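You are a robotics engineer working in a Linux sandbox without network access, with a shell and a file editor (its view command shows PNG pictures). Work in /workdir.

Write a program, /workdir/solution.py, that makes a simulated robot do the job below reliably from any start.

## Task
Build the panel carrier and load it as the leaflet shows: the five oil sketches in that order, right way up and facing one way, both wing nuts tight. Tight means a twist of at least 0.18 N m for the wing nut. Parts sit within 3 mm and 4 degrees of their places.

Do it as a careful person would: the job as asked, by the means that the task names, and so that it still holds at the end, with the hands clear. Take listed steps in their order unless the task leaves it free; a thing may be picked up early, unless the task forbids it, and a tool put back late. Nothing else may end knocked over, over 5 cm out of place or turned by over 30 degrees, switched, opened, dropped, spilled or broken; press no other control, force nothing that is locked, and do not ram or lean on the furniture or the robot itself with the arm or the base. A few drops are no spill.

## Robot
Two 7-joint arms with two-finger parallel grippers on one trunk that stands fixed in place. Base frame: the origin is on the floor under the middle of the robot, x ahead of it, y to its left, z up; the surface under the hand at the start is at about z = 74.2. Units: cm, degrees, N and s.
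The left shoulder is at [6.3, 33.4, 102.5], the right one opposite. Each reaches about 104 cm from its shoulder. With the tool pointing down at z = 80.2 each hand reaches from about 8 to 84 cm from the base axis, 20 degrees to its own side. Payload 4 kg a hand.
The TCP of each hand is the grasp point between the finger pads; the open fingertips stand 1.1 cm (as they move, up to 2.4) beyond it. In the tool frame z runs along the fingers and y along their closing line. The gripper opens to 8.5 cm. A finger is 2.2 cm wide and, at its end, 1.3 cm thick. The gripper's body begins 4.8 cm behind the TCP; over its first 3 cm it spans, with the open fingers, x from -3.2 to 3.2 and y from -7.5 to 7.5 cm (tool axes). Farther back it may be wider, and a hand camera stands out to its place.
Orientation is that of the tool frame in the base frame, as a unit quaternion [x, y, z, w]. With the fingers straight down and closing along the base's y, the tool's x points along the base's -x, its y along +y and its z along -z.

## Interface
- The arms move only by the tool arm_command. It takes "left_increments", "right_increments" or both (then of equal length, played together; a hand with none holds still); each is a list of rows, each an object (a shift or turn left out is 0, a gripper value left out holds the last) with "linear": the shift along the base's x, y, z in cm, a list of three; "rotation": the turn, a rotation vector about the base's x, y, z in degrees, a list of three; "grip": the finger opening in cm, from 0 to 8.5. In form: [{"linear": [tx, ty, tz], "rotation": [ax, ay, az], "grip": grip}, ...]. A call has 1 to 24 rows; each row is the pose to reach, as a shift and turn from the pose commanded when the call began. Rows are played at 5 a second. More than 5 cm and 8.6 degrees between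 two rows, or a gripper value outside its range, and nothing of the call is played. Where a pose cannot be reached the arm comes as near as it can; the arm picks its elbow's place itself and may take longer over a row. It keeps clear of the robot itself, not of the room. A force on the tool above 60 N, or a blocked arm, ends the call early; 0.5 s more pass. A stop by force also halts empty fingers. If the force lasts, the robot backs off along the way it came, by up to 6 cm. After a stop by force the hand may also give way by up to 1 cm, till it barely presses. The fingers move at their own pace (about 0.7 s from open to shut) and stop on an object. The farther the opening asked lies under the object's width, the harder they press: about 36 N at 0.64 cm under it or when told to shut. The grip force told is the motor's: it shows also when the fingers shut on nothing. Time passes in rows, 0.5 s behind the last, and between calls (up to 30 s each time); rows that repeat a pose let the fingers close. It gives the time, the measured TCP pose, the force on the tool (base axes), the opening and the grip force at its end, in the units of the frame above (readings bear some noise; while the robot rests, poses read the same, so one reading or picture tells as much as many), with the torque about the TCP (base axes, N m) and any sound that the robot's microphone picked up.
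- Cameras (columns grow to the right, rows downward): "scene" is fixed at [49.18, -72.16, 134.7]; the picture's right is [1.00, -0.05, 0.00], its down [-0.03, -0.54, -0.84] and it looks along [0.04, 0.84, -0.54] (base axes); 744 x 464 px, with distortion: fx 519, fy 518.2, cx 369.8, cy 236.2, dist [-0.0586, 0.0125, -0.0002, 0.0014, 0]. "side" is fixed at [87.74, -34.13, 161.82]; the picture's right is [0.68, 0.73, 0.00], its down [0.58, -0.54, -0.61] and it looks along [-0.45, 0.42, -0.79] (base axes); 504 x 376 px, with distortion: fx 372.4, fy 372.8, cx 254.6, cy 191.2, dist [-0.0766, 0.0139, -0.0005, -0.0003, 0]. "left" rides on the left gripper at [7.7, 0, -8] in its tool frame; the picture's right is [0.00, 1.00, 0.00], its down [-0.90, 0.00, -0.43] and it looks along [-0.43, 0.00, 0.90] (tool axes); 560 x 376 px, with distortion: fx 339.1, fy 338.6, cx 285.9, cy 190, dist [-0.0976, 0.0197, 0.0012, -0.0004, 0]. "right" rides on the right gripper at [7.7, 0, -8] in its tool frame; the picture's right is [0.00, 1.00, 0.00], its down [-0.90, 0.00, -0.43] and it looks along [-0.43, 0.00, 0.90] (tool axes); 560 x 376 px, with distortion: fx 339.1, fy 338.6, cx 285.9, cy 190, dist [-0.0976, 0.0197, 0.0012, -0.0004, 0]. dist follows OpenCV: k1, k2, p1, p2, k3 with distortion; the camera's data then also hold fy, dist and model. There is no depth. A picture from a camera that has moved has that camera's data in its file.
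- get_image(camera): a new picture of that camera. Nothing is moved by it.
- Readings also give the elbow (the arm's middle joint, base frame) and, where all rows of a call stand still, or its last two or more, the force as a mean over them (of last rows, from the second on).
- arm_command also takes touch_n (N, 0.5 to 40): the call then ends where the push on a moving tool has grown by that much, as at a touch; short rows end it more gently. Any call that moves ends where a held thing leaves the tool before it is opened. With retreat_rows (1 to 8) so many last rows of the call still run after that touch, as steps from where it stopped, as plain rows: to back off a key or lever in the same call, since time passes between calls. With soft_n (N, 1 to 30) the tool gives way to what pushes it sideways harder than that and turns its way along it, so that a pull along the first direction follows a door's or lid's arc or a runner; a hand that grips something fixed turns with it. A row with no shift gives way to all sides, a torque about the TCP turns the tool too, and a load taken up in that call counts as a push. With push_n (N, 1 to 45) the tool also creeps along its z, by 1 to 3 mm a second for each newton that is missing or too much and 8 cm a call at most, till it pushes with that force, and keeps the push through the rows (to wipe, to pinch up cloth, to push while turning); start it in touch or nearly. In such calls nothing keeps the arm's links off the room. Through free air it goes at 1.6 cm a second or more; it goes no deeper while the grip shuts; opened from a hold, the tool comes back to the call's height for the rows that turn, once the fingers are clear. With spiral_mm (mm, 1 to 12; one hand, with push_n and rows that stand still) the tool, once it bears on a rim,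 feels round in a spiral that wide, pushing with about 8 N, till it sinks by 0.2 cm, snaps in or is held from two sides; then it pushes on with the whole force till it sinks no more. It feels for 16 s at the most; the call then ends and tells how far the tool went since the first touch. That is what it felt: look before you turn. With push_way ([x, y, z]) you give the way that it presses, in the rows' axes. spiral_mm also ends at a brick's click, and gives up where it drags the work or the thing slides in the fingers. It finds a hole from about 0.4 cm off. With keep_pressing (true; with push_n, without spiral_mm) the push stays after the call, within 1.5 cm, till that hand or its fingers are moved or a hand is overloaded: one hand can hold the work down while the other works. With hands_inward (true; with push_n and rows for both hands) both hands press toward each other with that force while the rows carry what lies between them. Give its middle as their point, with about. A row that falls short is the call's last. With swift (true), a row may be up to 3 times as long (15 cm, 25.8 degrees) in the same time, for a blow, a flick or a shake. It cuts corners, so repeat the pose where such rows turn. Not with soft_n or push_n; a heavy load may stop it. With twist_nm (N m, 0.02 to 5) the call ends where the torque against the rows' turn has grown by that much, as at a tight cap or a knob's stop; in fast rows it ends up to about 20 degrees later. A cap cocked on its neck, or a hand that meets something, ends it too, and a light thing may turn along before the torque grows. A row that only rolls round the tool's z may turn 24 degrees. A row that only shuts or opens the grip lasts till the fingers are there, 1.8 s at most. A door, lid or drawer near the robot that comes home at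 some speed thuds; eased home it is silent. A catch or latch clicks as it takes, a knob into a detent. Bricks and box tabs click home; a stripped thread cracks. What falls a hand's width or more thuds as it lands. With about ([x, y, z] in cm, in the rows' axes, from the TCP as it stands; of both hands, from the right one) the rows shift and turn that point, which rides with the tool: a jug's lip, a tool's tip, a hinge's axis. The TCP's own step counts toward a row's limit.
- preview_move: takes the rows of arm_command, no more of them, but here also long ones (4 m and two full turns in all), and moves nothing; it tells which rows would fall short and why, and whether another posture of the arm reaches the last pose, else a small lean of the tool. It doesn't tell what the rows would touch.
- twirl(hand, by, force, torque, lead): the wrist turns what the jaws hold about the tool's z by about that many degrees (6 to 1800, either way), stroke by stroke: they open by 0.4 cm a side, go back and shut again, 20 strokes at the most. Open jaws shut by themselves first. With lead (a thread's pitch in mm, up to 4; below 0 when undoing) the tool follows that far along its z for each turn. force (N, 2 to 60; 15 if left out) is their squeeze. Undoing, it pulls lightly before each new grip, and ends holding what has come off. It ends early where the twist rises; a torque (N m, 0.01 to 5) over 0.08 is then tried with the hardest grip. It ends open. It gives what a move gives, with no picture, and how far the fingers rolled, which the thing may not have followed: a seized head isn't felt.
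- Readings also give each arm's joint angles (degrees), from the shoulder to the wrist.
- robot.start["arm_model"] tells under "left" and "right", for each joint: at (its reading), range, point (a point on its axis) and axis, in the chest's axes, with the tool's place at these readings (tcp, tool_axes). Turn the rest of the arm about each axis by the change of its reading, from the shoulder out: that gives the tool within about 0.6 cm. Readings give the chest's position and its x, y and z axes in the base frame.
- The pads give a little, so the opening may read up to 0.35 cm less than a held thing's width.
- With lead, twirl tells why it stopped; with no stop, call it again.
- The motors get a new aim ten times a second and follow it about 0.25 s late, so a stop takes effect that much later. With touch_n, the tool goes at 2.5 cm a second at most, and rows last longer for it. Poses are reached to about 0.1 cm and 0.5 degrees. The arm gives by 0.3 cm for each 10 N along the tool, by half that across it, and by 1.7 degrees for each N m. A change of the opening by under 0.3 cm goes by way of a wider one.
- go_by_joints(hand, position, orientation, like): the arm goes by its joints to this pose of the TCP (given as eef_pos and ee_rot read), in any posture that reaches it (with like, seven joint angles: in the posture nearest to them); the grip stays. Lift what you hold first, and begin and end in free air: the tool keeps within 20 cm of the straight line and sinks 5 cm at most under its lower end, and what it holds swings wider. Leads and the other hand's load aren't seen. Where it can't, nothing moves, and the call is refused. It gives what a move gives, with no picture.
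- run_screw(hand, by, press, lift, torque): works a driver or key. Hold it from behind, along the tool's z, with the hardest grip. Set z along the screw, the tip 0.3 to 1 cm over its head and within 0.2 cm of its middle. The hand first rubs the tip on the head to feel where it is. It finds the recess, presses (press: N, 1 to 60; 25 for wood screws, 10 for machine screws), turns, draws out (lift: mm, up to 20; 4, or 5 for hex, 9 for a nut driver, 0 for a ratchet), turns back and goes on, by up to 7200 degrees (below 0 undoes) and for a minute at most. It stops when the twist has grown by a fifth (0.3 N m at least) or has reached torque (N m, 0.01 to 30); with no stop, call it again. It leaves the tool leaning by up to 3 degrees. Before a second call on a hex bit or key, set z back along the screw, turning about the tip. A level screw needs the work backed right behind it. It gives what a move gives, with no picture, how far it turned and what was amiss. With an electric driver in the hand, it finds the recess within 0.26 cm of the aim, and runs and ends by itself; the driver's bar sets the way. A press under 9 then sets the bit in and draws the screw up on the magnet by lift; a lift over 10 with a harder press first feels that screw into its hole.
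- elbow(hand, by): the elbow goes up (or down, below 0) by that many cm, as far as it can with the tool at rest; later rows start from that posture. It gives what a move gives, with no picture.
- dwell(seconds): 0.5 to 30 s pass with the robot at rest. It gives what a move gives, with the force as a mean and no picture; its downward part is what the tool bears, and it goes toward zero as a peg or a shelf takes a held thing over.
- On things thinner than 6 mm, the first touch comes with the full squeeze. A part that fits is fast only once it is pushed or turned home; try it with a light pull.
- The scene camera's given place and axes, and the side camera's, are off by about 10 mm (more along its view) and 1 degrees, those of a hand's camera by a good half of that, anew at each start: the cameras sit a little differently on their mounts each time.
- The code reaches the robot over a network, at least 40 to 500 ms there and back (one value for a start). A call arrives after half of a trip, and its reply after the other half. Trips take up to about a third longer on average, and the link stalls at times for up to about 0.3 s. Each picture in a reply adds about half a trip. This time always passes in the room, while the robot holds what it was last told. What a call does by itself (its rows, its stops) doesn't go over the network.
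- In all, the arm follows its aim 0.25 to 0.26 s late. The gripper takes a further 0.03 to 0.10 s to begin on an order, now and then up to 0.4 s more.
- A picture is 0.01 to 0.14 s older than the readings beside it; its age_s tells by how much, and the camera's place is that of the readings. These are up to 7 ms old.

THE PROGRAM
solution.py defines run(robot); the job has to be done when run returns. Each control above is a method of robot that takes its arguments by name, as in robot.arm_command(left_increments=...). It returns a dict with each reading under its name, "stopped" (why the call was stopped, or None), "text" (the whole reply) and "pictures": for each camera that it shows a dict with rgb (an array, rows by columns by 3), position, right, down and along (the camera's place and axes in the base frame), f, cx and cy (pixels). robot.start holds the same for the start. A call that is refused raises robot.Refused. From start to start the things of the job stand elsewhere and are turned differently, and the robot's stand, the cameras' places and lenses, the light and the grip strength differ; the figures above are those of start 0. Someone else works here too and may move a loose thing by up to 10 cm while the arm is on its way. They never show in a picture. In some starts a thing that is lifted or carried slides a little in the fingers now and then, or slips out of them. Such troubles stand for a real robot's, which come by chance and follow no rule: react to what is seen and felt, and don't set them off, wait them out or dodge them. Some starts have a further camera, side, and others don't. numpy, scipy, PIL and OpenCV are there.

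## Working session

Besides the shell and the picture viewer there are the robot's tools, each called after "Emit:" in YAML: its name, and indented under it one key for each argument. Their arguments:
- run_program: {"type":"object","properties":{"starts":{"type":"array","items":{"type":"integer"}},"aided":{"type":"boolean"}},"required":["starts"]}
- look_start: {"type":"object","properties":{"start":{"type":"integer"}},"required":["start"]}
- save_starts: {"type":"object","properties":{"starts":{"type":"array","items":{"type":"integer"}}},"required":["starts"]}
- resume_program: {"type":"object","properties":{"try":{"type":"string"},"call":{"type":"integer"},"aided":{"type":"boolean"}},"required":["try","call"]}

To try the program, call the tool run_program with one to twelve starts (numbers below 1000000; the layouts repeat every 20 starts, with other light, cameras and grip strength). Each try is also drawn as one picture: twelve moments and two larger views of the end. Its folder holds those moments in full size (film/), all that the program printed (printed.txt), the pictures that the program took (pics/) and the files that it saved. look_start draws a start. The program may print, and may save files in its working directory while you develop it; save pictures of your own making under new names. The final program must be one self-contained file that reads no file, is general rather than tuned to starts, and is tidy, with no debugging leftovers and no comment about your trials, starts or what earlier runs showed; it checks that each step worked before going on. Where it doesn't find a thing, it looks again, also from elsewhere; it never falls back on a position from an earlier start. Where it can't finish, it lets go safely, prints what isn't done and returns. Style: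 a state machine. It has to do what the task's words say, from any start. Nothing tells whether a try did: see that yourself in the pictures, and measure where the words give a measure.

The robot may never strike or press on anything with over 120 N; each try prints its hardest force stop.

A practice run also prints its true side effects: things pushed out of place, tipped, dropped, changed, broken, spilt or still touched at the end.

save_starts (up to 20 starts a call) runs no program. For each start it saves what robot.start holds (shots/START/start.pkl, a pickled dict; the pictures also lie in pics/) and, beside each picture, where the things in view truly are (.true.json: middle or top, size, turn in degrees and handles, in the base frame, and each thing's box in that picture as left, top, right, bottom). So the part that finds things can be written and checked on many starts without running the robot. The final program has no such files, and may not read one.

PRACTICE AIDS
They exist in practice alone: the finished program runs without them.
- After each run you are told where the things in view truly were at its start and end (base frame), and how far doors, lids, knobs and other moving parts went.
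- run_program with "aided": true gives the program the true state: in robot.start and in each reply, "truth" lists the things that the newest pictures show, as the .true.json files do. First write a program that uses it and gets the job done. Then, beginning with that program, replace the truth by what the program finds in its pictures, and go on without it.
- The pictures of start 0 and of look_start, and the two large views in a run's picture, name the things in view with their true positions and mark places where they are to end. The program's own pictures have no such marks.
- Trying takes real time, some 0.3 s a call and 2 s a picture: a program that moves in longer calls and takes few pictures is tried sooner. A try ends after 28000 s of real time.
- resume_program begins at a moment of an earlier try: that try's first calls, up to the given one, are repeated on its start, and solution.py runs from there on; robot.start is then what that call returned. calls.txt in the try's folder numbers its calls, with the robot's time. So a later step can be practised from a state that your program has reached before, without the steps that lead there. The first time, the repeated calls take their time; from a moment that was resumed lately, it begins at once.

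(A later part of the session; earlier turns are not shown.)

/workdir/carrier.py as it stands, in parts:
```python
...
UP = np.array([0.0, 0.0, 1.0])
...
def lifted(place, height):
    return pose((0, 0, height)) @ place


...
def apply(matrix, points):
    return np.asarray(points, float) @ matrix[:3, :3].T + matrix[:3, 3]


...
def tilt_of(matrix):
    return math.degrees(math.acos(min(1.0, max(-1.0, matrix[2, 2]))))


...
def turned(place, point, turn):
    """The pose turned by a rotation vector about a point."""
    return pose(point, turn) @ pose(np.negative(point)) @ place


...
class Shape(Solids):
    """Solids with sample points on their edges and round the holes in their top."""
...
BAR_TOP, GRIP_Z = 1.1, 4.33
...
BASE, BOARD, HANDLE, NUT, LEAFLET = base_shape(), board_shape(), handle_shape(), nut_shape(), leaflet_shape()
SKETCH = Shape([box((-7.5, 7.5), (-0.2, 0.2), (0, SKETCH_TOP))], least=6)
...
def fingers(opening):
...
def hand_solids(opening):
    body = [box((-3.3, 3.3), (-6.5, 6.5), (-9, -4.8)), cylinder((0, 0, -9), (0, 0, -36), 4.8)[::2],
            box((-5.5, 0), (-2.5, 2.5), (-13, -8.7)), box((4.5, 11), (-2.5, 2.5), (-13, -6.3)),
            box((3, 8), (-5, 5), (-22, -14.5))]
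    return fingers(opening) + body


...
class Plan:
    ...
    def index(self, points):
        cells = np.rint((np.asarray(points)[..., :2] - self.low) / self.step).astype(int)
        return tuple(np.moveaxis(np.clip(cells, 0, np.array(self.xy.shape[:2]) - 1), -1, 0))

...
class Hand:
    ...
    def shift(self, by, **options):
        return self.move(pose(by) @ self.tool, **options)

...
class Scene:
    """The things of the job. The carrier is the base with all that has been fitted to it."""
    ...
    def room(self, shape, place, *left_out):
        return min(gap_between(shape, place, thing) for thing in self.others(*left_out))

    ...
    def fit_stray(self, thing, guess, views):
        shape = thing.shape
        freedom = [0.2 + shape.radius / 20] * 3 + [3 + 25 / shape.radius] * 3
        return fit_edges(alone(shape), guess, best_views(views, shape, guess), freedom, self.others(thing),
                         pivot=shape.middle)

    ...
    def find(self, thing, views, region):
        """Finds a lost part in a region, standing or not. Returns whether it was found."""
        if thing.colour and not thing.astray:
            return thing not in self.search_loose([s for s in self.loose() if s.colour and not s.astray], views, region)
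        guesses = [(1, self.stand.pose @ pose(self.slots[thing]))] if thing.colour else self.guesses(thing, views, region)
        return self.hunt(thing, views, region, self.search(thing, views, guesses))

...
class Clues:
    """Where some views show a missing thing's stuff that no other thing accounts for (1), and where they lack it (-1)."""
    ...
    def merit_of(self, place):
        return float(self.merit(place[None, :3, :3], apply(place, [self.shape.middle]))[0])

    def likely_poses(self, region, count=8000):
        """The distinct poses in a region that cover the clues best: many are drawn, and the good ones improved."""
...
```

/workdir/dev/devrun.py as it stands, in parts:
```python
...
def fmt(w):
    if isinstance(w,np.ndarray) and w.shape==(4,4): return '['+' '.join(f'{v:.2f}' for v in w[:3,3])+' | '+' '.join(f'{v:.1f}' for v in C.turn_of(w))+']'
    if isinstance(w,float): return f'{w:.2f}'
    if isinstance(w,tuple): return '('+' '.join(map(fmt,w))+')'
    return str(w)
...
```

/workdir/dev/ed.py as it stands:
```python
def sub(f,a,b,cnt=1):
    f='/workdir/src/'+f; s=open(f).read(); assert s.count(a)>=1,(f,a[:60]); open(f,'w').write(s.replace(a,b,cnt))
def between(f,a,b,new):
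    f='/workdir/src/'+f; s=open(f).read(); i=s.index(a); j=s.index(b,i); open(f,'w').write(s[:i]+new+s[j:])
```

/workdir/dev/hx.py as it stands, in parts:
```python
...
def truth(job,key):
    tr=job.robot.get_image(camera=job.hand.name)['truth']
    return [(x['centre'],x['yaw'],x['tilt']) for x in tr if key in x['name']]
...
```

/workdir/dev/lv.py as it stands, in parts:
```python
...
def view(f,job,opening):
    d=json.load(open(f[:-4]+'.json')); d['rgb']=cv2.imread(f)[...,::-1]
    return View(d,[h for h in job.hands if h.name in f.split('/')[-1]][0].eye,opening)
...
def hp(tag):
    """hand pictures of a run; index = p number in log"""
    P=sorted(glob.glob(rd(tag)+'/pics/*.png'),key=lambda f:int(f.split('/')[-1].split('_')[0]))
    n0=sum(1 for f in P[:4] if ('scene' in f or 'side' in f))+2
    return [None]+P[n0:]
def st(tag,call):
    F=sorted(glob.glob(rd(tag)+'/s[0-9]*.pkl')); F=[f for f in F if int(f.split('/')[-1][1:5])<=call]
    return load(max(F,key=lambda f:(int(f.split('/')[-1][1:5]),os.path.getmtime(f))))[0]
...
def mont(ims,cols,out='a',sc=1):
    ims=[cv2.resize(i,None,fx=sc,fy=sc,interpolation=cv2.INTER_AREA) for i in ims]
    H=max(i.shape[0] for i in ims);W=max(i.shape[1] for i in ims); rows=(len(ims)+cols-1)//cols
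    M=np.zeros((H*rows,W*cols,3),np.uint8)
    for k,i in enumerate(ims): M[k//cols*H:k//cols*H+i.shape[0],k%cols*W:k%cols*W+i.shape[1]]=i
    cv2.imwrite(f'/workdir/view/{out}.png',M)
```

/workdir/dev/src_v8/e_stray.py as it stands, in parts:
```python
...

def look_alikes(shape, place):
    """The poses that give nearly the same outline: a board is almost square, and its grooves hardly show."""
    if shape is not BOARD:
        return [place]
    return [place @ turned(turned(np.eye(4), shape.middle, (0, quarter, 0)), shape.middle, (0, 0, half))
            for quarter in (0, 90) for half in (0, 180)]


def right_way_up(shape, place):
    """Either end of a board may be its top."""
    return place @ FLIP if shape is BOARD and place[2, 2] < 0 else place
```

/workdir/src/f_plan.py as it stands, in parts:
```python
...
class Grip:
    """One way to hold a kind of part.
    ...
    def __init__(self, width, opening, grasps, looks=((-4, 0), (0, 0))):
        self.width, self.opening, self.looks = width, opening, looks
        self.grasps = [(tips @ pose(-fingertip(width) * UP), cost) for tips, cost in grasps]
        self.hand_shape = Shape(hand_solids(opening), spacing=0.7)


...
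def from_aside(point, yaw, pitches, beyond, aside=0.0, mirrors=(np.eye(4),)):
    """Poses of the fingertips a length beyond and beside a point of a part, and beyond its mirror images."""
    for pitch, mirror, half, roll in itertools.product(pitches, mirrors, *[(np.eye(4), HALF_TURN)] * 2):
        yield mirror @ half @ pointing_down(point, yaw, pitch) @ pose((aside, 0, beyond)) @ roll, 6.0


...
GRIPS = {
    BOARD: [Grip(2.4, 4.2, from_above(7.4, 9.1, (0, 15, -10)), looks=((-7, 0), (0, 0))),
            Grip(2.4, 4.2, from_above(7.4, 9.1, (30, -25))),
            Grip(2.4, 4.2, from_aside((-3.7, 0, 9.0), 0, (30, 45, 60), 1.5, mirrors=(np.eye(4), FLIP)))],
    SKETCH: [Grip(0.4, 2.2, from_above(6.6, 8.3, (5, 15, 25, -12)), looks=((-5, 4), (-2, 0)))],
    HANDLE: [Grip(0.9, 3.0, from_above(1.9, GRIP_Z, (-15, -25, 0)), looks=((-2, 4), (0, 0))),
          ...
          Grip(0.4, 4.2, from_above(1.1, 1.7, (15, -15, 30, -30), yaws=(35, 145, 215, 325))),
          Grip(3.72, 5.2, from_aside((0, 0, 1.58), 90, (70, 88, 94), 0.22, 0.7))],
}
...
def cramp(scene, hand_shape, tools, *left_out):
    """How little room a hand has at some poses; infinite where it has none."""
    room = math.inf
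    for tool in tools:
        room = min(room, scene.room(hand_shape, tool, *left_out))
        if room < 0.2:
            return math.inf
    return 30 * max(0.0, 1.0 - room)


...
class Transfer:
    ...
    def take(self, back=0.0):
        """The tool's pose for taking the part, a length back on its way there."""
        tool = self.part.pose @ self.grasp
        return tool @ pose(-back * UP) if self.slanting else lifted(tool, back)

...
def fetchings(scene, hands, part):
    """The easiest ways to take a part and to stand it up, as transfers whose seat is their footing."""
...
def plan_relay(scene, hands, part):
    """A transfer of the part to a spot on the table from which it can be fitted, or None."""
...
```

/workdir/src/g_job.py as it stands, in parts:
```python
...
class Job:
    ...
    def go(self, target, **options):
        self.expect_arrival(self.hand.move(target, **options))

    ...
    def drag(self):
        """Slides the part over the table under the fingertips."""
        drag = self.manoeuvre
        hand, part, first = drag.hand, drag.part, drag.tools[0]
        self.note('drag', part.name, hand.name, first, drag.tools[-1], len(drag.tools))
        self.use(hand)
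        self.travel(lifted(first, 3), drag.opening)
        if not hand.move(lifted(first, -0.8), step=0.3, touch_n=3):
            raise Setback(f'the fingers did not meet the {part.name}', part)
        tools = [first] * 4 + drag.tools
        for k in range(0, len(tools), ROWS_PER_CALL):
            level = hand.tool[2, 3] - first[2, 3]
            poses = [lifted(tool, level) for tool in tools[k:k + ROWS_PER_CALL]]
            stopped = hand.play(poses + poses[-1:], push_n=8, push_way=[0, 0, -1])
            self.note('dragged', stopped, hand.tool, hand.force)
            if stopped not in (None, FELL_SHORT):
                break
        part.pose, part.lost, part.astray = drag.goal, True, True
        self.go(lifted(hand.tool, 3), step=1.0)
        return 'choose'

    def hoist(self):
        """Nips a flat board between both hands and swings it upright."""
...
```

```bash
cd /workdir; grep -E "INJ|SETB|search|hunt|drag |hoist |transfer|review|FELL|Trace|Error|== (surv|end)" runs/052_start9/log.txt | grep -v "== search" | cut -c1-230; echo; grep -E "INJ|SETB|search|hunt|drag |hoist |transfer|gripped|FELL|Trace|Error|== (surv|end)" runs/052_start13/log.txt | grep -v "== search"| cut -c1-230
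```

```text
0 p0 == survey t=0 real=0
30 p14 transfer board left [52.67 23.22 74.17 | 0.0 0.0 172.7] [-8.22 0.00 1.20 | 0.0 0.0 -90.0] [-0.00 0.00 9.71 | 0.0 180.0 0.0] 0.01
45 p17 INJECTED board [48.84 15.54 92.22 | 0.2 -0.3 178.0]
45 p17 SETBACK carry the board left the fingers
55 p21 review board 0.76
55 p21 review handle 0.77
55 p21 review nut 0.85
55 p21 hunt board (0.86 0.90  90) (0.83 0.67  90) (0.83 0.50  90) (0.85 0.66  90) (0.84 0.89  90) (0.83 0.45  91) (0.86 0.90  90) (0.83 0.67  90) (0.85 0.61  91) (0.85 0.61  91) (0.86 0.90  90) (0.85 0.66  90) (0.86 0.89 R 90) (0.
55 p21 search board [49.63 19.22 75.36 | 5.7 -124.6 -124.6] [49.14 24.63 75.37] astray far
63 p25 review board 0.84
63 p25 review handle 0.75
63 p25 hunt board (0.88 0.91  90) (0.86 0.72  90) (0.86 0.49  89) (0.87 0.72  90) (0.86 0.91  90) (0.87 0.41  91) (0.87 0.46  87) (0.88 0.92  90) (0.87 0.71  90) (0.86 0.72  90) (0.86 0.91  90) (0.88 0.91 R 90) (0.86 0.71 R 90) (0
63 p25 search board [49.63 19.23 75.37 | 5.7 -124.6 -124.6] [49.13 24.64 75.37] astray 
63 p25 transfer board left [41.08 33.18 74.21 | 0.0 -0.0 -2.9] [8.22 0.00 1.20 | 0.0 0.0 90.0] [0.00 -0.00 9.71 | -180.0 0.0 0.0] 0.53
85 p31 == drag t=244 real=280
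85 p31 drag board left [49.13 24.64 77.37 | -173.9 46.6 0.0] [49.83 23.24 77.37 | -147.4 103.2 0.0] 16
91 p31 SETBACK drag a move was stopped: stopped in row 3 (left hand): the held thing left the tool; the commanded pose is now the measured one
92 p31 == survey t=272 real=297
123 p45 hunt board (0.53 0.55  96) (0.51 0.80  90) (0.51 0.93  90) (0.50 0.58  84) (0.51 0.94  90) (0.51 0.79  90) (0.51 0.79  90) (0.51 0.93  90) (0.52 0.66  88) (0.51 0.94  90) (0.51 0.80  90) (0.50 0.57  84) (0.51 0.94 R 90) (0
131 p49 review handle 0.75
131 p49 hunt board (0.99 0.51  90) (1.00 0.90  90) (0.99 0.70  90) (0.99 0.70  90) (0.98 0.90  90) (1.01 0.56  87) (0.99 0.70  90) (0.98 0.90  90) (1.01 0.47  90) (1.00 0.90  90) (0.99 0.68  90) (1.00 0.57  93) (0.98 0.90 R 90) (0
131 p49 search board [52.51 28.77 75.37 | 88.2 -20.9 -20.9] [50.07 23.92 75.37] astray 
131 p49 == drag t=379 real=457
131 p49 drag board left [50.07 23.92 77.37 | -180.0 0.0 0.0] [50.07 22.52 77.37 | -155.9 90.0 0.0] 22
137 p49 SETBACK drag a move was stopped: stopped in row 3 (left hand): the held thing left the tool; the commanded pose is now the measured one
138 p49 == survey t=423 real=479
169 p63 hunt board (0.47 0.86  90) (0.46 0.43  76) (0.47 0.95  90) (0.45 0.86  90) (0.47 0.95  90) (0.45 0.86  90) (0.47 0.42  105) (0.46 0.51  91) (0.47 0.95  90) (0.47 0.86  90) (0.47 0.95 R 90) (0.45 0.86 R 90) (0.46 0.61 R 90)
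177 p67 review handle 0.75
177 p67 review nut 0.80
177 p67 hunt board (1.01 0.91  90) (1.01 0.72  90) (0.96 0.44  102) (1.01 0.91  90) (1.01 0.72  90) (0.97 0.55  88) (1.01 0.91  90) (1.01 0.72  90) (0.97 0.52  87) (0.98 0.55  88) (1.01 0.91  90) (0.98 0.72  90) (1.01 0.91 R 90) (
177 p67 search board [55.61 23.41 75.35 | 72.4 -64.1 -64.1] [50.22 22.76 75.35] astray 
177 p67 == hoist t=530 real=616
177 p67 hoist [44.83 22.10 74.17 | 0.0 0.0 -83.0] -12 11.92 [54.93 15.38 77.51 | -159.8 57.6 25.8] [53.02 31.04 77.51 | 150.1 75.7 -23.9]
202 p71 hunt board (0.73 0.57  89) (0.71 0.52  90) (0.73 0.87  0) (0.72 0.49  180) (0.73 0.87  0) (0.72 0.47  0) (0.72 0.58  91) (0.71 0.52  90) (0.71 0.52  90) (0.73 0.58  89) (0.72 0.49  180) (0.73 0.87  0) (0.73 0.87 R 0) (0.72
202 p71 search board [42.26 21.68 74.17 | 0.0 0.0 97.4] [42.26 21.68 79.6 ]  
202 p71 transfer board left [42.26 21.68 74.17 | 0.0 0.0 97.4] [-8.22 0.00 1.20 | 0.0 0.0 -90.0] [-0.00 0.00 9.71 | 0.0 180.0 0.0] 0.07
224 p77 transfer purple right [46.94 -29.26 74.77 | -0.0 -0.0 -91.0] [0.00 4.00 1.70 | 0.0 0.0 0.0] [-0.07 0.00 9.07 | 0.0 175.0 0.0] 0.21
259 p84 transfer blue right [58.17 -29.49 74.77 | -0.0 -0.0 -91.0] [0.00 2.00 1.70 | 0.0 0.0 0.0] [-0.07 0.00 9.07 | 0.0 175.0 0.0] 0.22
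294 p92 transfer green right [41.37 -29.17 74.77 | -0.0 -0.0 -91.1] [0.00 0.00 1.70 | 0.0 0.0 0.0] [-0.07 0.00 9.07 | 0.0 175.0 0.0] 0.19
329 p100 transfer yellow right [63.76 -29.56 74.77 | -0.0 -0.0 -91.1] [0.00 -2.00 1.70 | 0.0 0.0 0.0] [-0.07 0.00 9.07 | 0.0 175.0 0.0] 0.22
364 p108 transfer red right [52.59 -29.39 74.77 | -0.0 -0.0 -91.0] [0.00 -4.00 1.70 | 0.0 0.0 0.0] [-0.07 0.00 9.07 | 0.0 175.0 0.0] 0.20
397 p115 transfer handle left [67.02 17.35 74.18 | 0.0 -0.0 91.8] [0.00 0.00 12.06 | 0.0 0.0 180.0] [0.04 0.00 4.48 | -0.0 -165.0 -0.0] 0.14
417 p118 INJECTED handle [62.56 13.34 92.27 | -0.1 -0.2 92.3]
417 p118 SETBACK carry the handle left the fingers
427 p122 review nut 0.79
427 p122 review nut 0.78
427 p122 hunt handle
427 p122 SETBACK search the handle was not found nearby
427 p122 == end t=1148 real=1265

0 p0 == survey t=0 real=0
30 p14 transfer board left [39.74 18.95 74.20 | -0.0 -0.0 -178.4] [8.22 0.00 1.20 | 0.0 0.0 90.0] [-0.00 0.00 9.71 | 0.0 180.0 0.0] 0.01
38 p16 gripped None 2.41 20.70 [-0.04 -0.08 0.00 | -0.4 -0.5 -0.4]
45 p17 INJECTED board [40.16 17.85 92.20 | -0.2 -0.2 173.9]
45 p17 SETBACK carry the board left the fingers
55 p21 hunt board (1.01 0.92  90) (0.99 0.73  90) (0.97 0.57  90) (1.00 0.71  90) (1.00 0.92  90) (0.98 0.58  89) (1.00 0.92  90) (1.00 0.71  90) (0.98 0.50  90) (0.97 0.54  90) (1.01 0.92  90) (1.00 0.71  90) (1.01 0.92 R 90) (0.
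55 p21 search board [40.44 22.74 75.38 | 2.6 126.1 126.1] [40.67 28.17 75.38] astray far
63 p25 hunt board (1.12 0.54  93) (1.11 0.92  90) (1.11 0.76  90) (1.11 0.76  90) (1.11 0.92  90) (1.12 0.54  96) (1.11 0.93 R 90) (1.11 0.76 R 90) (1.11 0.54 R 90)
63 p25 search board [40.45 22.75 75.36 | 2.6 126.1 126.1] [40.68 28.18 75.37] astray 
63 p25 transfer board left [33.86 42.97 74.22 | -0.0 -0.0 23.0] [-8.22 0.00 1.20 | 0.0 0.0 -90.0] [0.00 -0.00 9.71 | -180.0 0.0 0.0] 1.30
71 p27 gripped None 2.42 20.90 [0.08 -0.03 0.01 | 0.1 -0.1 0.2]
87 p31 == drag t=228 real=254
87 p31 drag board left [40.68 28.18 77.37 | -180.0 0.0 0.0] [37.18 23.28 77.37 | 169.1 61.6 -0.0] 21
103 p35 hunt board (1.11 0.94  90) (1.08 0.77  90) (1.10 0.50  90) (1.10 0.56  91) (1.09 0.94  90) (1.08 0.77  90) (1.09 0.94  90) (1.09 0.77  90) (1.09 0.50  90) (1.09 0.77  90) (1.09 0.94  90) (1.08 0.50  92) (1.11 0.95 R 90) (1
103 p35 search board [40.31 19.13 75.38 | 34.0 -107.2 -107.2] [37.18 23.57 75.38] astray 
103 p35 == hoist t=273 real=302
103 p35 hoist [40.31 19.13 74.20 | 0.0 0.0 35.2] 18 7.43 [28.91 21.61 77.51 | -125.9 -101.6 -23.4] [41.80 30.71 77.51 | -172.0 11.2 34.9]
127 p39 hunt board (0.58 0.54  91) (0.58 0.55  90) (0.57 0.49  180) (0.57 0.86  0) (0.57 0.57  91) (0.57 0.56  91) (0.57 0.46  0) (0.58 0.84  180) (0.57 0.54  90) (0.57 0.56  91) (0.57 0.46  0) (0.58 0.84  180) (0.57 0.49  180) (0
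127 p39 search board [41.55 17.27 74.20 | -0.0 -0.0 -145.2] [41.55 17.27 79.63]  
127 p39 transfer board left [41.55 17.27 74.20 | -0.0 -0.0 -145.2] [8.22 0.00 1.20 | 0.0 0.0 90.0] [-0.00 0.00 9.71 | 0.0 180.0 0.0] 0.05
136 p41 gripped None 2.39 20.50 [0.10 -0.11 -0.14 | 0.1 0.3 0.0]
150 p45 transfer purple right [38.61 -17.17 74.80 | -0.0 -0.0 -110.3] [0.00 4.00 1.70 | 0.0 0.0 0.0] [-0.07 0.00 9.07 | 0.0 175.0 0.0] 0.02
160 p47 gripped None 0.40 17.00 [-0.01 -0.02 -0.01 | -0.0 0.3 -0.2]
188 p53 transfer blue right [49.13 -21.07 74.80 | -0.0 -0.0 -110.2] [0.00 2.00 1.70 | 0.0 0.0 0.0] [-0.07 0.00 9.07 | 0.0 175.0 0.0] 0.04
197 p55 gripped None 0.41 17.10 [-0.01 0.10 0.00 | 0.1 -0.2 0.0]
224 p61 transfer green right [33.39 -15.22 74.80 | -0.0 -0.0 -110.3] [0.00 0.00 1.70 | 0.0 0.0 0.0] [-0.07 0.00 9.07 | 0.0 175.0 0.0] 0.04
232 p63 gripped None 0.40 17.70 [-0.09 0.06 -0.01 | 0.1 0.0 0.1]
256 p68 transfer yellow right [54.44 -23.02 74.80 | -0.0 -0.0 -110.2] [0.00 -2.00 1.70 | 0.0 0.0 0.0] [-0.07 0.00 9.07 | 0.0 175.0 0.0] 0.05
264 p70 gripped None 0.39 17.70 [0.03 -0.00 -0.01 | -0.1 0.0 -0.0]
288 p75 transfer red right [43.90 -19.14 74.80 | -0.0 -0.0 -110.3] [0.00 -4.00 1.70 | 0.0 0.0 0.0] [-0.07 0.00 9.07 | 0.0 175.0 0.0] 0.03
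296 p77 gripped None 0.42 17.30 [0.17 -0.00 0.04 | 0.2 0.4 0.3]
320 p82 transfer handle left [47.38 37.95 74.22 | -0.0 0.0 97.9] [0.00 0.00 12.06 | 0.0 0.0 0.0] [0.04 0.00 4.48 | -0.0 -165.0 -0.0] 0.25
331 p84 gripped None 0.98 20.70 [-0.03 -0.01 0.02 | -0.0 0.0 -0.0]
338 p85 INJECTED handle [39.63 15.33 92.23 | 5.7 -2.1 164.2]
338 p85 SETBACK carry the handle left the fingers
348 p89 hunt handle (0.84 0.64  8) (0.79 0.80  0) (0.87 0.58  10) (0.79 0.79 R 0) (0.79 0.79 S 0)
348 p89 search handle [42.42 27.84 74.20 | 0.0 0.0 157.3] [42.42 27.84 76.59]  
348 p89 transfer handle left [42.42 27.84 74.20 | 0.0 0.0 157.3] [0.00 0.00 12.06 | 0.0 0.0 0.0] [0.04 0.00 4.48 | -0.0 -165.0 -0.0] 2.54
358 p91 gripped None 0.95 20.80 [-0.00 0.05 0.01 | -0.3 0.0 0.2]
381 p96 transfer nut left [58.20 0.63 74.20 | 0.0 0.0 142.9] [8.62 0.00 13.16 | 0.0 0.0 30.0] [-0.00 0.00 3.53 | 0.0 180.0 0.0] 0.70
391 p98 gripped None 0.42 18.00 [0.02 0.04 -0.09 | -0.4 0.2 -0.1]
398 p99 INJECTED nut [36.06 2.43 94.97 | -0.5 0.2 -158.6]
398 p99 SETBACK carry the nut left the fingers
408 p103 hunt nut (0.75 0.50  60) (0.74 0.50  58) (0.74 0.48  65) (0.73 0.48  65)
408 p103 search nut [36.09 2.66 85.42 | 58.0 6.8 11.2] [36.3   1.73 86.  ] astray 
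408 p103 transfer nut right [36.09 2.66 85.42 | 58.0 6.8 11.2] [42.60 -7.60 74.20 | 0.0 0.0 0.0] [0.44 -0.30 3.68 | -166.1 52.4 21.9] 14.04
419 p105 gripped None 0.65 19.70 [-0.22 -0.55 -0.38 | 0.8 -0.0 -0.6]
421 p105 FELL SHORT [39.97 -5.43 89.35 | -116.4 13.9 44.8] [39.67 -5.34 88.43 | -117.5 14.8 45.8] 47.37 126.73 [-10.2, 54.3, -20.6, 100.8, -46.6, 68.8, 13.3] : [-10.2, 54.3, -20.6, 100.8, -46.6, 68.8, 13.3]
421 p105 SETBACK pick the fingers did not get hold of the nut
432 p109 hunt nut (0.80 0.52  62) (0.80 0.52  64) (0.79 0.49  65) (0.80 0.53  64)
432 p109 search nut [35.81 2.73 85.54 | 63.3 7.2 10.0] [36.02  1.75 86.04] astray 
432 p109 transfer nut right [35.81 2.73 85.54 | 63.3 7.2 10.0] [42.60 -7.60 74.20 | 0.0 0.0 0.0] [0.44 -0.30 3.68 | -166.1 52.4 21.9] 17.84
443 p111 gripped None 0.62 19.30 [-0.26 -0.52 -0.44 | 0.9 0.1 -0.3]
445 p111 FELL SHORT [39.94 -5.55 88.65 | -111.4 11.4 47.2] [39.53 -5.54 87.68 | -112.4 11.9 47.8] 48.39 128.72 [-10.2, 58.7, -19.2, 98.9, -48.0, 72.9, 18.3] es: [-10.2, 58.7, -19.2, 98.9, -48.0, 72.9, 18.3]
445 p111 SETBACK pick the fingers did not get hold of the nut
455 p115 hunt nut (0.81 0.55  60) (0.81 0.54  60) (0.81 0.54  60) (0.81 0.52  63)
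455 p115 search nut [35.35 2.66 85.45 | -8.8 84.4 -146.8] [35.55  1.71 86.01] astray 
455 p115 transfer nut right [35.35 2.66 85.45 | -8.8 84.4 -146.8] [42.60 -4.80 74.20 | 0.0 0.0 90.0] [-0.95 0.67 3.71 | 158.1 -49.8 42.4] 22.25
467 p117 gripped None 0.00 12.10 [0.48 0.26 -0.26 | -0.2 0.2 -0.3]
469 p117 SETBACK pick the fingers did not get hold of the nut
479 p121 hunt nut (0.78 0.50  60) (0.78 0.49  61) (0.78 0.49  61) (0.78 0.49  60)
479 p121 search nut [35.58 2.72 85.45 | -10.7 84.3 -146.0] [35.81  1.78 86.  ] astray 
479 p121 transfer nut right [35.58 2.72 85.45 | -10.7 84.3 -146.0] [42.60 -4.80 74.20 | 0.0 0.0 90.0] [-0.95 0.67 3.71 | 158.1 -49.8 42.4] 22.64
490 p123 gripped None 0.54 19.40 [0.37 0.34 -0.35 | -0.2 0.3 -0.3]
491 p123 SETBACK lift the nut left the fingers
502 p127 hunt nut (0.75 0.51  58) (0.75 0.52  59) (0.75 0.51  58) (0.76 0.52  58)
502 p127 search nut [35.79 2.78 85.42 | -9.7 81.5 -146.4] [36.01  1.86 86.01] astray 
502 p127 transfer nut right [35.79 2.78 85.42 | -9.7 81.5 -146.4] [42.60 -4.80 74.20 | 0.0 0.0 90.0] [-0.95 0.67 3.71 | 158.1 -49.8 42.4] 21.13
513 p129 gripped None 0.68 20.30 [0.33 0.36 -0.30 | -0.2 0.4 -0.3]
515 p129 FELL SHORT [41.12 -5.12 88.10 | -6.7 -112.1 -68.2] [40.84 -5.16 87.09 | -7.6 -112.4 -67.2] 54.16 314.08 [-27.2, 85.6, -65.3, 85.1, -2.0, 68.6, 155.9] s: [-27.2, 85.6, -65.3, 85.1, -2.0, 68.6, 155.9]
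515 p129 SETBACK pick the fingers did not get hold of the nut
526 p133 hunt nut (0.78 0.52  59) (0.77 0.51  59) (0.77 0.51  59) (0.77 0.52  59)
526 p133 search nut [35.66 2.77 85.41 | -11.4 82.9 -146.8] [35.89  1.84 85.98] astray 
526 p133 transfer nut right [35.66 2.77 85.41 | -11.4 82.9 -146.8] [42.60 -7.60 74.20 | 0.0 0.0 30.0] [-0.44 0.30 3.68 | 49.8 157.9 -6.6] 16.80
537 p135 gripped None 1.15 20.20 [-0.19 -0.40 -0.37 | 0.5 -0.1 -0.9]
539 p135 FELL SHORT [39.69 -5.22 89.22 | -115.9 13.1 46.5] [39.25 -5.19 88.30 | -116.9 14.0 47.1] 47.83 127.01 [-18.4, 59.5, -35.2, 99.9, -35.9, 62.3, 4.2] s: [-18.4, 59.5, -35.2, 99.9, -35.9, 62.3, 4.2]
539 p135 SETBACK pick the fingers did not get hold of the nut
549 p139 hunt nut (0.77 0.51  62) (0.76 0.50  61) (0.76 0.51  61) (0.76 0.51  62)
549 p139 search nut [35.53 2.80 85.49 | -9.3 86.8 -145.4] [35.74  1.84 86.02] astray 
549 p139 transfer nut right [35.53 2.80 85.49 | -9.3 86.8 -145.4] [42.60 -7.60 74.20 | 0.0 0.0 30.0] [-0.44 0.30 3.68 | 49.8 157.9 -6.6] 19.30
560 p141 gripped None 0.66 19.50 [-0.25 -0.47 -0.47 | 0.9 -0.1 -0.7]
562 p141 FELL SHORT [39.26 -5.54 88.91 | -112.9 13.7 44.6] [38.86 -5.40 87.93 | -113.8 14.5 45.3] 46.35 126.03 [-19.8, 60.3, -34.2, 102.7, -39.5, 60.9, 10.2]  [-19.8, 60.3, -34.2, 102.7, -39.5, 60.9, 10.2]
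562 p141 SETBACK pick the fingers did not get hold of the nut
572 p145 hunt nut (0.76 0.52  62) (0.76 0.51  59) (0.76 0.50  59) (0.76 0.50  59)
572 p145 search nut [35.17 2.71 85.46 | -13.8 85.9 -144.7] [35.44  1.76 85.99] astray 
572 p145 transfer nut right [35.17 2.71 85.46 | -13.8 85.9 -144.7] [42.60 -7.60 74.20 | 0.0 0.0 30.0] [-0.44 0.30 3.68 | 166.1 -52.4 21.9] 22.49
584 p147 gripped None 0.82 20.40 [0.10 0.44 -0.56 | -0.8 -0.1 -0.9]
586 p147 FELL SHORT [39.31 -5.35 88.83 | -14.2 -120.1 -70.5] [38.86 -5.15 87.93 | -14.7 -120.3 -69.0] 47.69 306.22 [-32.7, 79.2, -65.9, 99.3, -1.8, 53.0, 153.7] s: [-32.7, 79.2, -65.9, 99.3, -1.8, 53.0, 153.7]
586 p147 SETBACK pick the fingers did not get hold of the nut
597 p151 hunt nut (0.78 0.52  60) (0.77 0.52  60) (0.77 0.52  60) (0.77 0.52  60)
597 p151 search nut [35.05 2.64 85.44 | -11.6 83.5 -146.0] [35.29  1.7  86.01] astray 
597 p151 transfer nut right [35.05 2.64 85.44 | -11.6 83.5 -146.0] [42.60 -7.60 74.20 | 0.0 0.0 30.0] [-0.44 0.30 3.68 | 49.8 157.9 -6.6] 15.94
608 p153 gripped None 0.72 20.60 [-0.14 -0.56 -0.45 | 0.9 -0.2 -0.5]
610 p153 FELL SHORT [39.07 -5.49 89.17 | -115.2 13.4 46.1] [38.77 -5.51 88.13 | -116.3 13.7 47.0] 46.92 126.31 [-19.9, 60.3, -36.5, 101.0, -35.1, 61.2, 4.6] : [-19.9, 60.3, -36.5, 101.0, -35.1, 61.2, 4.6]
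610 p153 SETBACK pick the fingers did not get hold of the nut
620 p157 hunt nut (0.78 0.54  59) (0.78 0.54  58) (0.78 0.54  58) (0.78 0.54  58)
620 p157 search nut [34.99 2.64 85.45 | -8.9 82.4 -146.8] [35.2   1.71 86.04] astray 
620 p157 transfer nut right [34.99 2.64 85.45 | -8.9 82.4 -146.8] [42.60 -7.60 74.20 | 0.0 0.0 0.0] [-0.44 0.30 3.68 | 166.1 -52.4 21.9] 29.13
632 p159 gripped None 0.61 18.80 [0.15 0.52 -0.49 | -0.8 -0.2 -0.7]
634 p159 FELL SHORT [38.49 -5.55 89.38 | -17.0 -124.9 -71.1] [38.08 -5.56 88.42 | -17.4 -125.1 -69.2] 44.60 303.64 [-34.6, 74.1, -65.0, 105.4, -3.8, 46.3, 155.0] : [-34.6, 74.1, -65.0, 105.4, -3.8, 46.3, 155.0]
634 p159 SETBACK pick the fingers did not get hold of the nut
637 p159 == end t=1696 real=1737
```

```bash
cd /workdir/dev; cat lv.py; ls ../runs/052_start13/pics | sed -n '200,212p'; python - <<'EOF'
import json
for l in open('/workdir/runs/052_start13/truth.jsonl'):
    n,p,t=json.loads(l)
    if p in(103,105,109,115): print(n,p,[(x['centre'],x['yaw'],x['tilt']) for x in t if 'nut' in x['name']])
for l in open('/workdir/runs/052_start9/truth.jsonl'):
    n,p,t=json.loads(l)
    if p in(120,122): print(n,p,[(x['centre'],x['yaw'],x['tilt']) for x in t if 'handle' in x['name']])
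EOF
```

```text
import sys, json, glob
sys.path[:0]=['/workdir','/workdir/dev']
from carrier import *
import devrun
from devrun import fmt, load
def rundir(n): return glob.glob(f'/workdir/runs/{n:03d}_*')[0]
def state(n,call):
    return load(sorted(glob.glob(f'{rundir(n)}/s{call:04d}_*.pkl'))[-1])[0]
def pics(n): return sorted(glob.glob(rundir(n)+'/pics/*.png'),key=lambda f:int(f.split('/')[-1].split('_')[0]))
def view(f,job,opening):
    d=json.load(open(f[:-4]+'.json')); d['rgb']=cv2.imread(f)[...,::-1]
    return View(d,[h for h in job.hands if h.name in f.split('/')[-1]][0].eye,opening)
def draw(v,parts,place,others=(),sc=2,im=None,col=(0,0,255)):
    if im is None: im=cv2.resize(v.rgb[...,::-1],None,fx=sc,fy=sc,interpolation=cv2.INTER_CUBIC)
    p=edge_samples(parts,place,v,others)[:,:3]
    for q in (v.project(apply(place,p))+.5)*sc-.5: cv2.circle(im,(int(round(q[0])),int(round(q[1]))),1,col,-1)
    return im
def rd(tag): return glob.glob(f'/workdir/runs/{tag}')[0]
def hp(tag):
    """hand pictures of a run; index = p number in log"""
    P=sorted(glob.glob(rd(tag)+'/pics/*.png'),key=lambda f:int(f.split('/')[-1].split('_')[0]))
    n0=sum(1 for f in P[:4] if ('scene' in f or 'side' in f))+2
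    return [None]+P[n0:]
def st(tag,call):
    F=sorted(glob.glob(rd(tag)+'/s[0-9]*.pkl')); F=[f for f in F if int(f.split('/')[-1][1:5])<=call]
    return load(max(F,key=lambda f:(int(f.split('/')[-1][1:5]),os.path.getmtime(f))))[0]
import os
def mont(ims,cols,out='a',sc=1):
    ims=[cv2.resize(i,None,fx=sc,fy=sc,interpolation=cv2.INTER_AREA) for i in ims]
    H=max(i.shape[0] for i in ims);W=max(i.shape[1] for i in ims); rows=(len(ims)+cols-1)//cols
    M=np.zeros((H*rows,W*cols,3),np.uint8)
    for k,i in enumerate(ims): M[k//cols*H:k//cols*H+i.shape[0],k%cols*W:k%cols*W+i.shape[1]]=i
    cv2.imwrite(f'/workdir/view/{out}.png',M)
425_left.png
428_left.json
428_left.png
433_left.json
433_left.png
437_left.json
437_left.png
447_left.json
447_left.png
449_left.json
449_left.png
451_left.json
451_left.png
408 103 [([51.8, 0.9, 75.3], 26.0, 0), ([36.3, 1.7, 86.0], -167.0, 59)]
416 105 [([51.8, 0.9, 75.3], 26.0, 0), ([36.3, 1.7, 86.0], -167.0, 59)]
432 109 [([51.8, 0.9, 75.3], 26.0, 0), ([36.0, 1.7, 86.0], -167.0, 61)]
455 115 [([51.8, 0.9, 75.3], 26.0, 0), ([35.6, 1.7, 86.0], -168.0, 59)]
423 120 [([67.4, 13.6, 75.2], 93.0, 107)]
427 122 [([67.4, 13.6, 75.2], 93.0, 107)]
```

```bash
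cd /workdir/dev; python - <<'EOF'
from lv import *
P=hp('052_start13'); Q=hp('052_start9')
ims=[cv2.imread(P[k]) for k in (101,105)]+[cv2.imread(Q[k]) for k in (119,120,121,122)]
mont(ims,2,sc=1.2)
EOF
```

```text
(no output)
```

View /workdir/view/a.png

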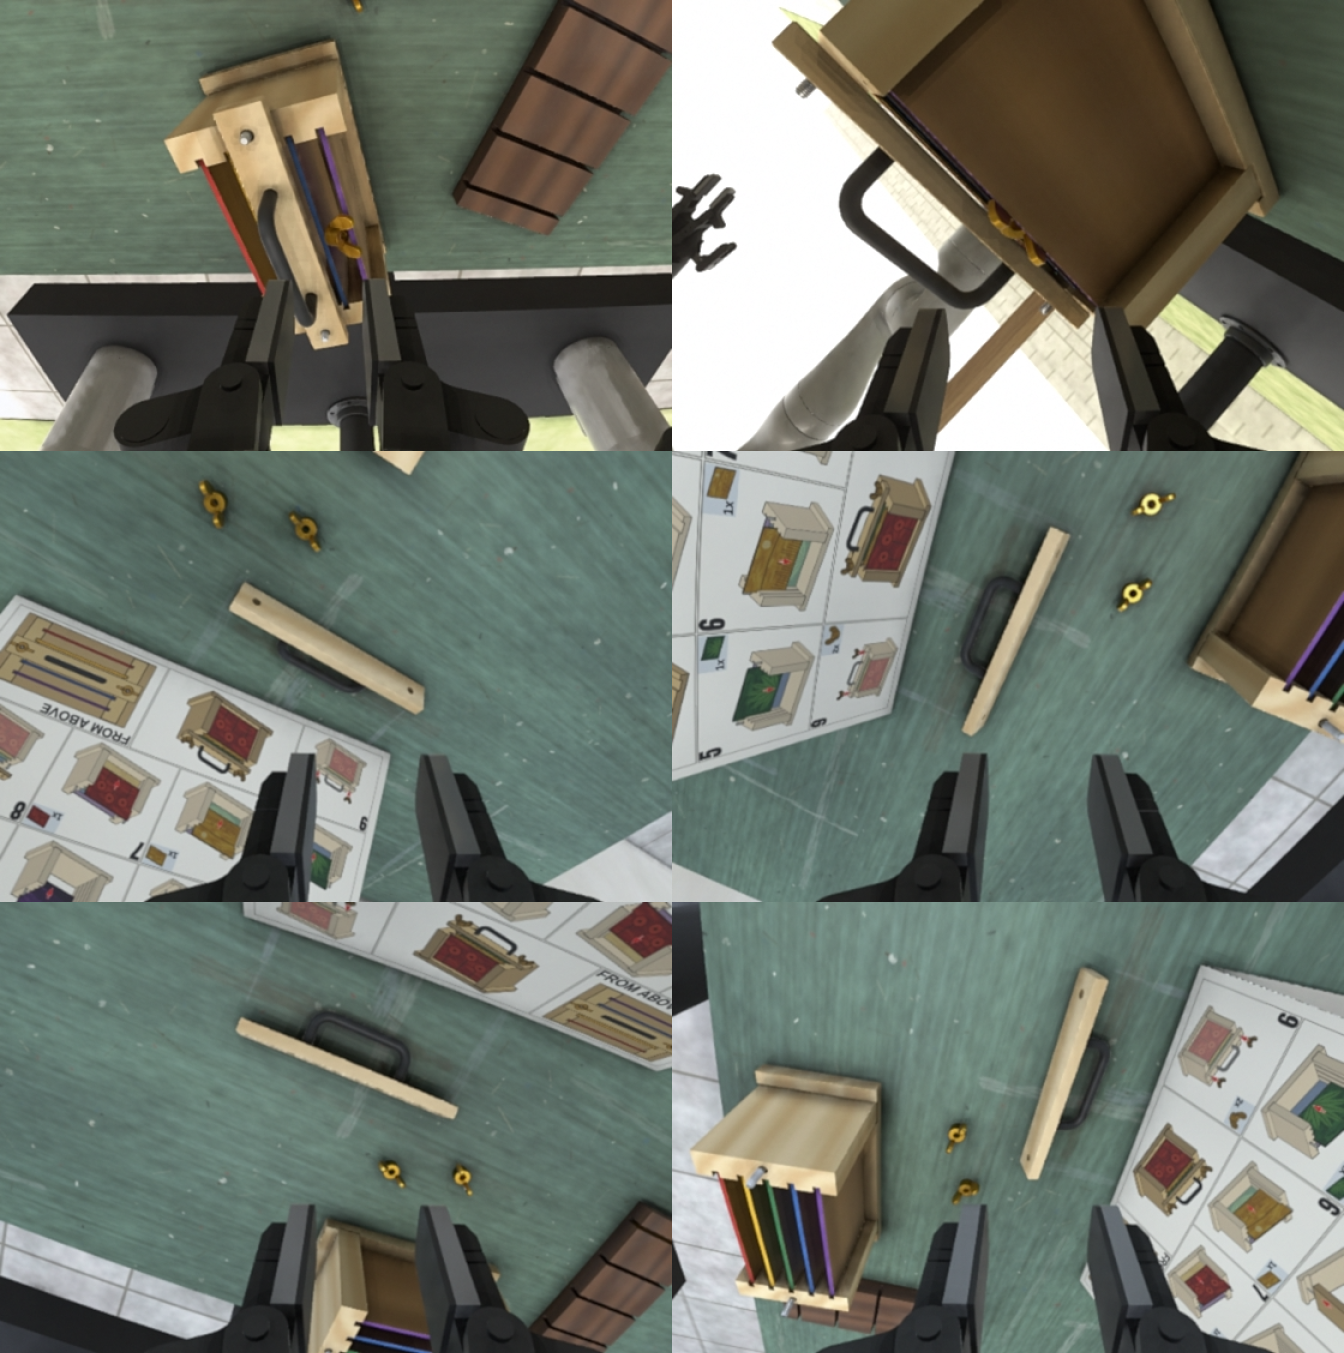

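```bash
cd /workdir/dev; cat > u1.py <<'EOF'
from lv import *
job=st('052_start9',420); sc=job.scene; Q=hp('052_start9')
views=[view(Q[k],job,3.0) for k in (119,120,121,122)]
th=sc.handle; c=th.middle; print(c, th.lost, sc.outline)
cl=Clues(sc,th,views)
L=cl.likely_poses((c[:2]-25,c[:2]+25))
for p in L[:6]:
    f=sc.fit_stray(th,p,views); print(fmt(p),apply(p,HANDLE.middle),round(cl.merit_of(p),2),round(tilt_of(p)),'->',fmt(f.pose),f.support)
mont([np.repeat(((i+1)*127).clip(0,255).astype(np.uint8)[...,None],3,2) for i in cl.images],2)
EOF
python u1.py
```

```text
[62.56 13.34 94.66] True [[101.   -36.    74.17]
 [ 88.    38.    74.17]
 [ 87.    39.    74.17]
 [ 77.    46.    74.17]
 [ 59.    53.    74.17]
 [ 44.    53.    74.17]
 [ 34.    47.    74.17]
 [ 34.   -54.    74.17]
 [ 37.   -62.    74.17]
 [ 38.   -63.    74.17]
 [ 51.   -66.    74.17]
 [ 54.   -66.    74.17]
 [ 82.   -52.    74.17]]
[65.99 13.62 74.77 | 2.2 1.2 -86.3] [65.97 13.53 77.16] 1.11 2 -> [65.06 13.56 75.71 | -5.0 2.3 -87.7] 0.3174703970487377
[65.84 13.65 75.02 | -0.9 0.5 -87.2] [65.87 13.67 77.41] 1.11 1 -> [65.07 13.56 75.76 | -4.0 2.9 -87.5] 0.315386422817245
[65.89 12.89 74.93 | -1.1 1.3 -87.7] [65.95 12.89 77.32] 1.11 2 -> [65.05 13.56 75.76 | -4.7 2.8 -87.6] 0.3111488235095988
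[66.11 13.64 74.56 | -3.7 -2.1 91.7] [65.96 13.68 76.94] 1.1 4 -> [66.05 13.53 74.55 | -11.4 -6.5 91.0] 0.1979736035123228
```

View /workdir/view/a.png

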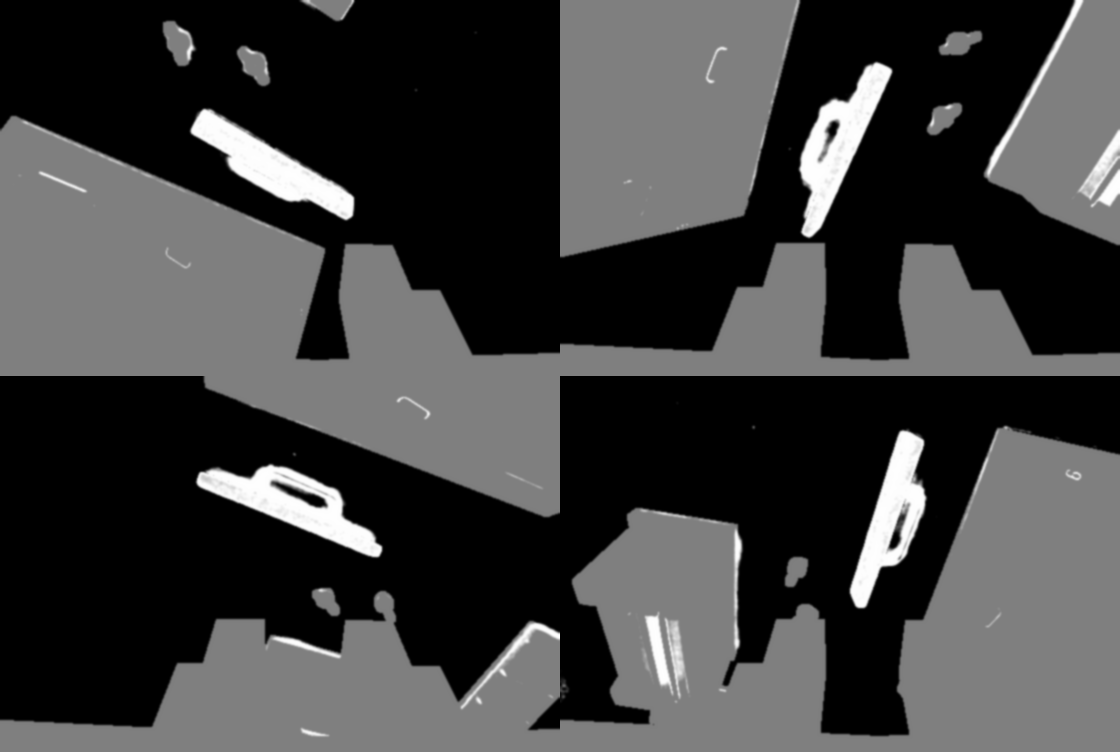

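```bash
cd /workdir/dev; python - <<'EOF'
from ed import *
between('e_stray.py',"def look_alikes(shape, place):","def right_way_up",'''def look_alikes(shape, place):
    """The poses that give nearly the same outline: a board is almost square, and the slim parts may be rolled over."""
    if shape is BOARD:
        return [place @ turned(turned(np.eye(4), shape.middle, (0, quarter, 0)), shape.middle, (0, 0, half))
                for quarter in (0, 90) for half in (0, 180)]
    pivot = shape.middle if shape is NUT else BAR_TOP / 2 * UP
    return [place @ turned(np.eye(4), pivot, (roll, 0, 0)) for roll in ((0,) if shape is SKETCH else (0, 112, -112))]


''')
sub('g_job.py',"""        self.go(lifted(hand.tool, 3), step=1.0)
        return 'choose'

    def hoist""","""        hand.shift(3 * UP, step=1.0)
        return 'choose'

    def hoist""")
sub('f_plan.py',"self.hand_shape = Shape(hand_solids(opening), spacing=0.7)","""pads = [np.vstack(ends) for ends in zip(fingers(opening)[::3], fingers(width)[::3])]
        self.hand_shape = Shape(pads + hand_solids(opening), spacing=0.7)""")
sub('f_plan.py',"""          Grip(3.72, 5.2, from_aside((0, 0, 1.58), 90, (70, 88, 94), 0.22, 0.7))],""","""          Grip(3.72, 5.2, from_aside((0, 0, 1.58), 90, (70, 88, 94), 0.22, 0.7)),
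          Grip(3.72, 5.2, from_aside((0, 0, 1.58), 90, (0, 20, 40, 60, 80), 0.15))],""")
sub('f_plan.py',"        if room < 0.2:","        if room < 0.1:")
EOF
sh build.sh; cat > u2.py <<'EOF'
from lv import *
import time
job=st('052_start9',420); sc=job.scene; Q=hp('052_start9'); Scene.note=lambda s,*a:print(*map(fmt,a))
views=[view(Q[k],job,3.0) for k in (119,120,121,122)]
th=sc.handle; c=th.middle; t=time.time()
print(sc.find(th,views,(c[:2]-25,c[:2]+25)),fmt(th.pose),th.middle,tilt_of(th.pose),th.astray,time.time()-t); th.lost=False
r=plan_relay(sc,job.hands,th); print(r and (r.hand.name,GRIPS[HANDLE].index(r.grip),r.cost,fmt(r.take()),fmt(r.seat)))
job=st('052_start13',408); sc=job.scene; nut=[n for n in sc.nuts if n.astray][0]; print(fmt(nut.pose))
for r in fetchings(sc,job.hands,nut): print(r.hand.name,GRIPS[NUT].index(r.grip),round(r.cost,1),fmt(r.take()),round(tilt_of(r.take())),sc.room(r.grip.hand_shape,r.take(),nut))
EOF
python u2.py
```

```text
hunt handle (0.79 0.51  107) (0.79 0.51  107) (0.79 0.51  107) (0.80 0.51  107) (0.81 0.50 R 108) (0.81 0.51 R 108) (0.81 0.51 R 108)
True [65.09 13.58 75.92 | 80.5 84.2 61.6] [67.37 13.68 75.2 ] 107.57884121397016 True 12.444406032562256
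None
[36.09 2.66 85.42 | 58.0 6.8 11.2]
```

```bash
cd /workdir/dev; (timeout 550 sh -c "python t8.py handle 0 1 2 3 4 5 6 7 9; python t8.py uhandle 0 1 2 3 4 5 6 7" > /tmp/a.txt 2>&1 &  timeout 550 sh -c "python t8.py nut 0 1 2 3 4 5 6 7 8 9; python t8.py unut 0 1 2 3 4 5 6 7;  python t8.py uboard 0 1 2 3 4 5 6 7" > /tmp/b.txt 2>&1; wait); cat /tmp/a.txt; echo; cat /tmp/b.txt
```

```text
0 [53. 32.] room0.5 relay g2 l c6 d10 1s
1 [60.  2.] room1.4 relay g2 l c9 d24 1s
2 [44. 23.] room4.5 relay g2 l c7 d1 1s
3 [53. 22.] room2.5 relay g2 r c8 d2 1s
4 [57. 27.] room4.5 relay g2 l c10 d7 1s
5 [52. 30.] room5.0 relay g2 l c6 d3 1s
6 [38.  6.] room3.4 relay g2 r c7 d4 1s
7 [41. 15.] room0.5 relay g2 l c11 d6 1s
9 [65. 11.] room2.1 relay g2 l c8 d13 1s
0 [53. 32.] room1.4 fit
1 [60.  2.] room1.2 fit
2 [44. 23.] room2.5 fit
3 [53. 22.] room2.7 fit
4 [57. 27.] room5.0 fit
5 [52. 30.] room5.0 fit
6 [45. -6.] room0.2 fit
7 [41. 15.] room1.4 fit

0 [53.  5.] room5.0 NONE 265s
1 [53.  3.] room0.5 NONE 219s
```

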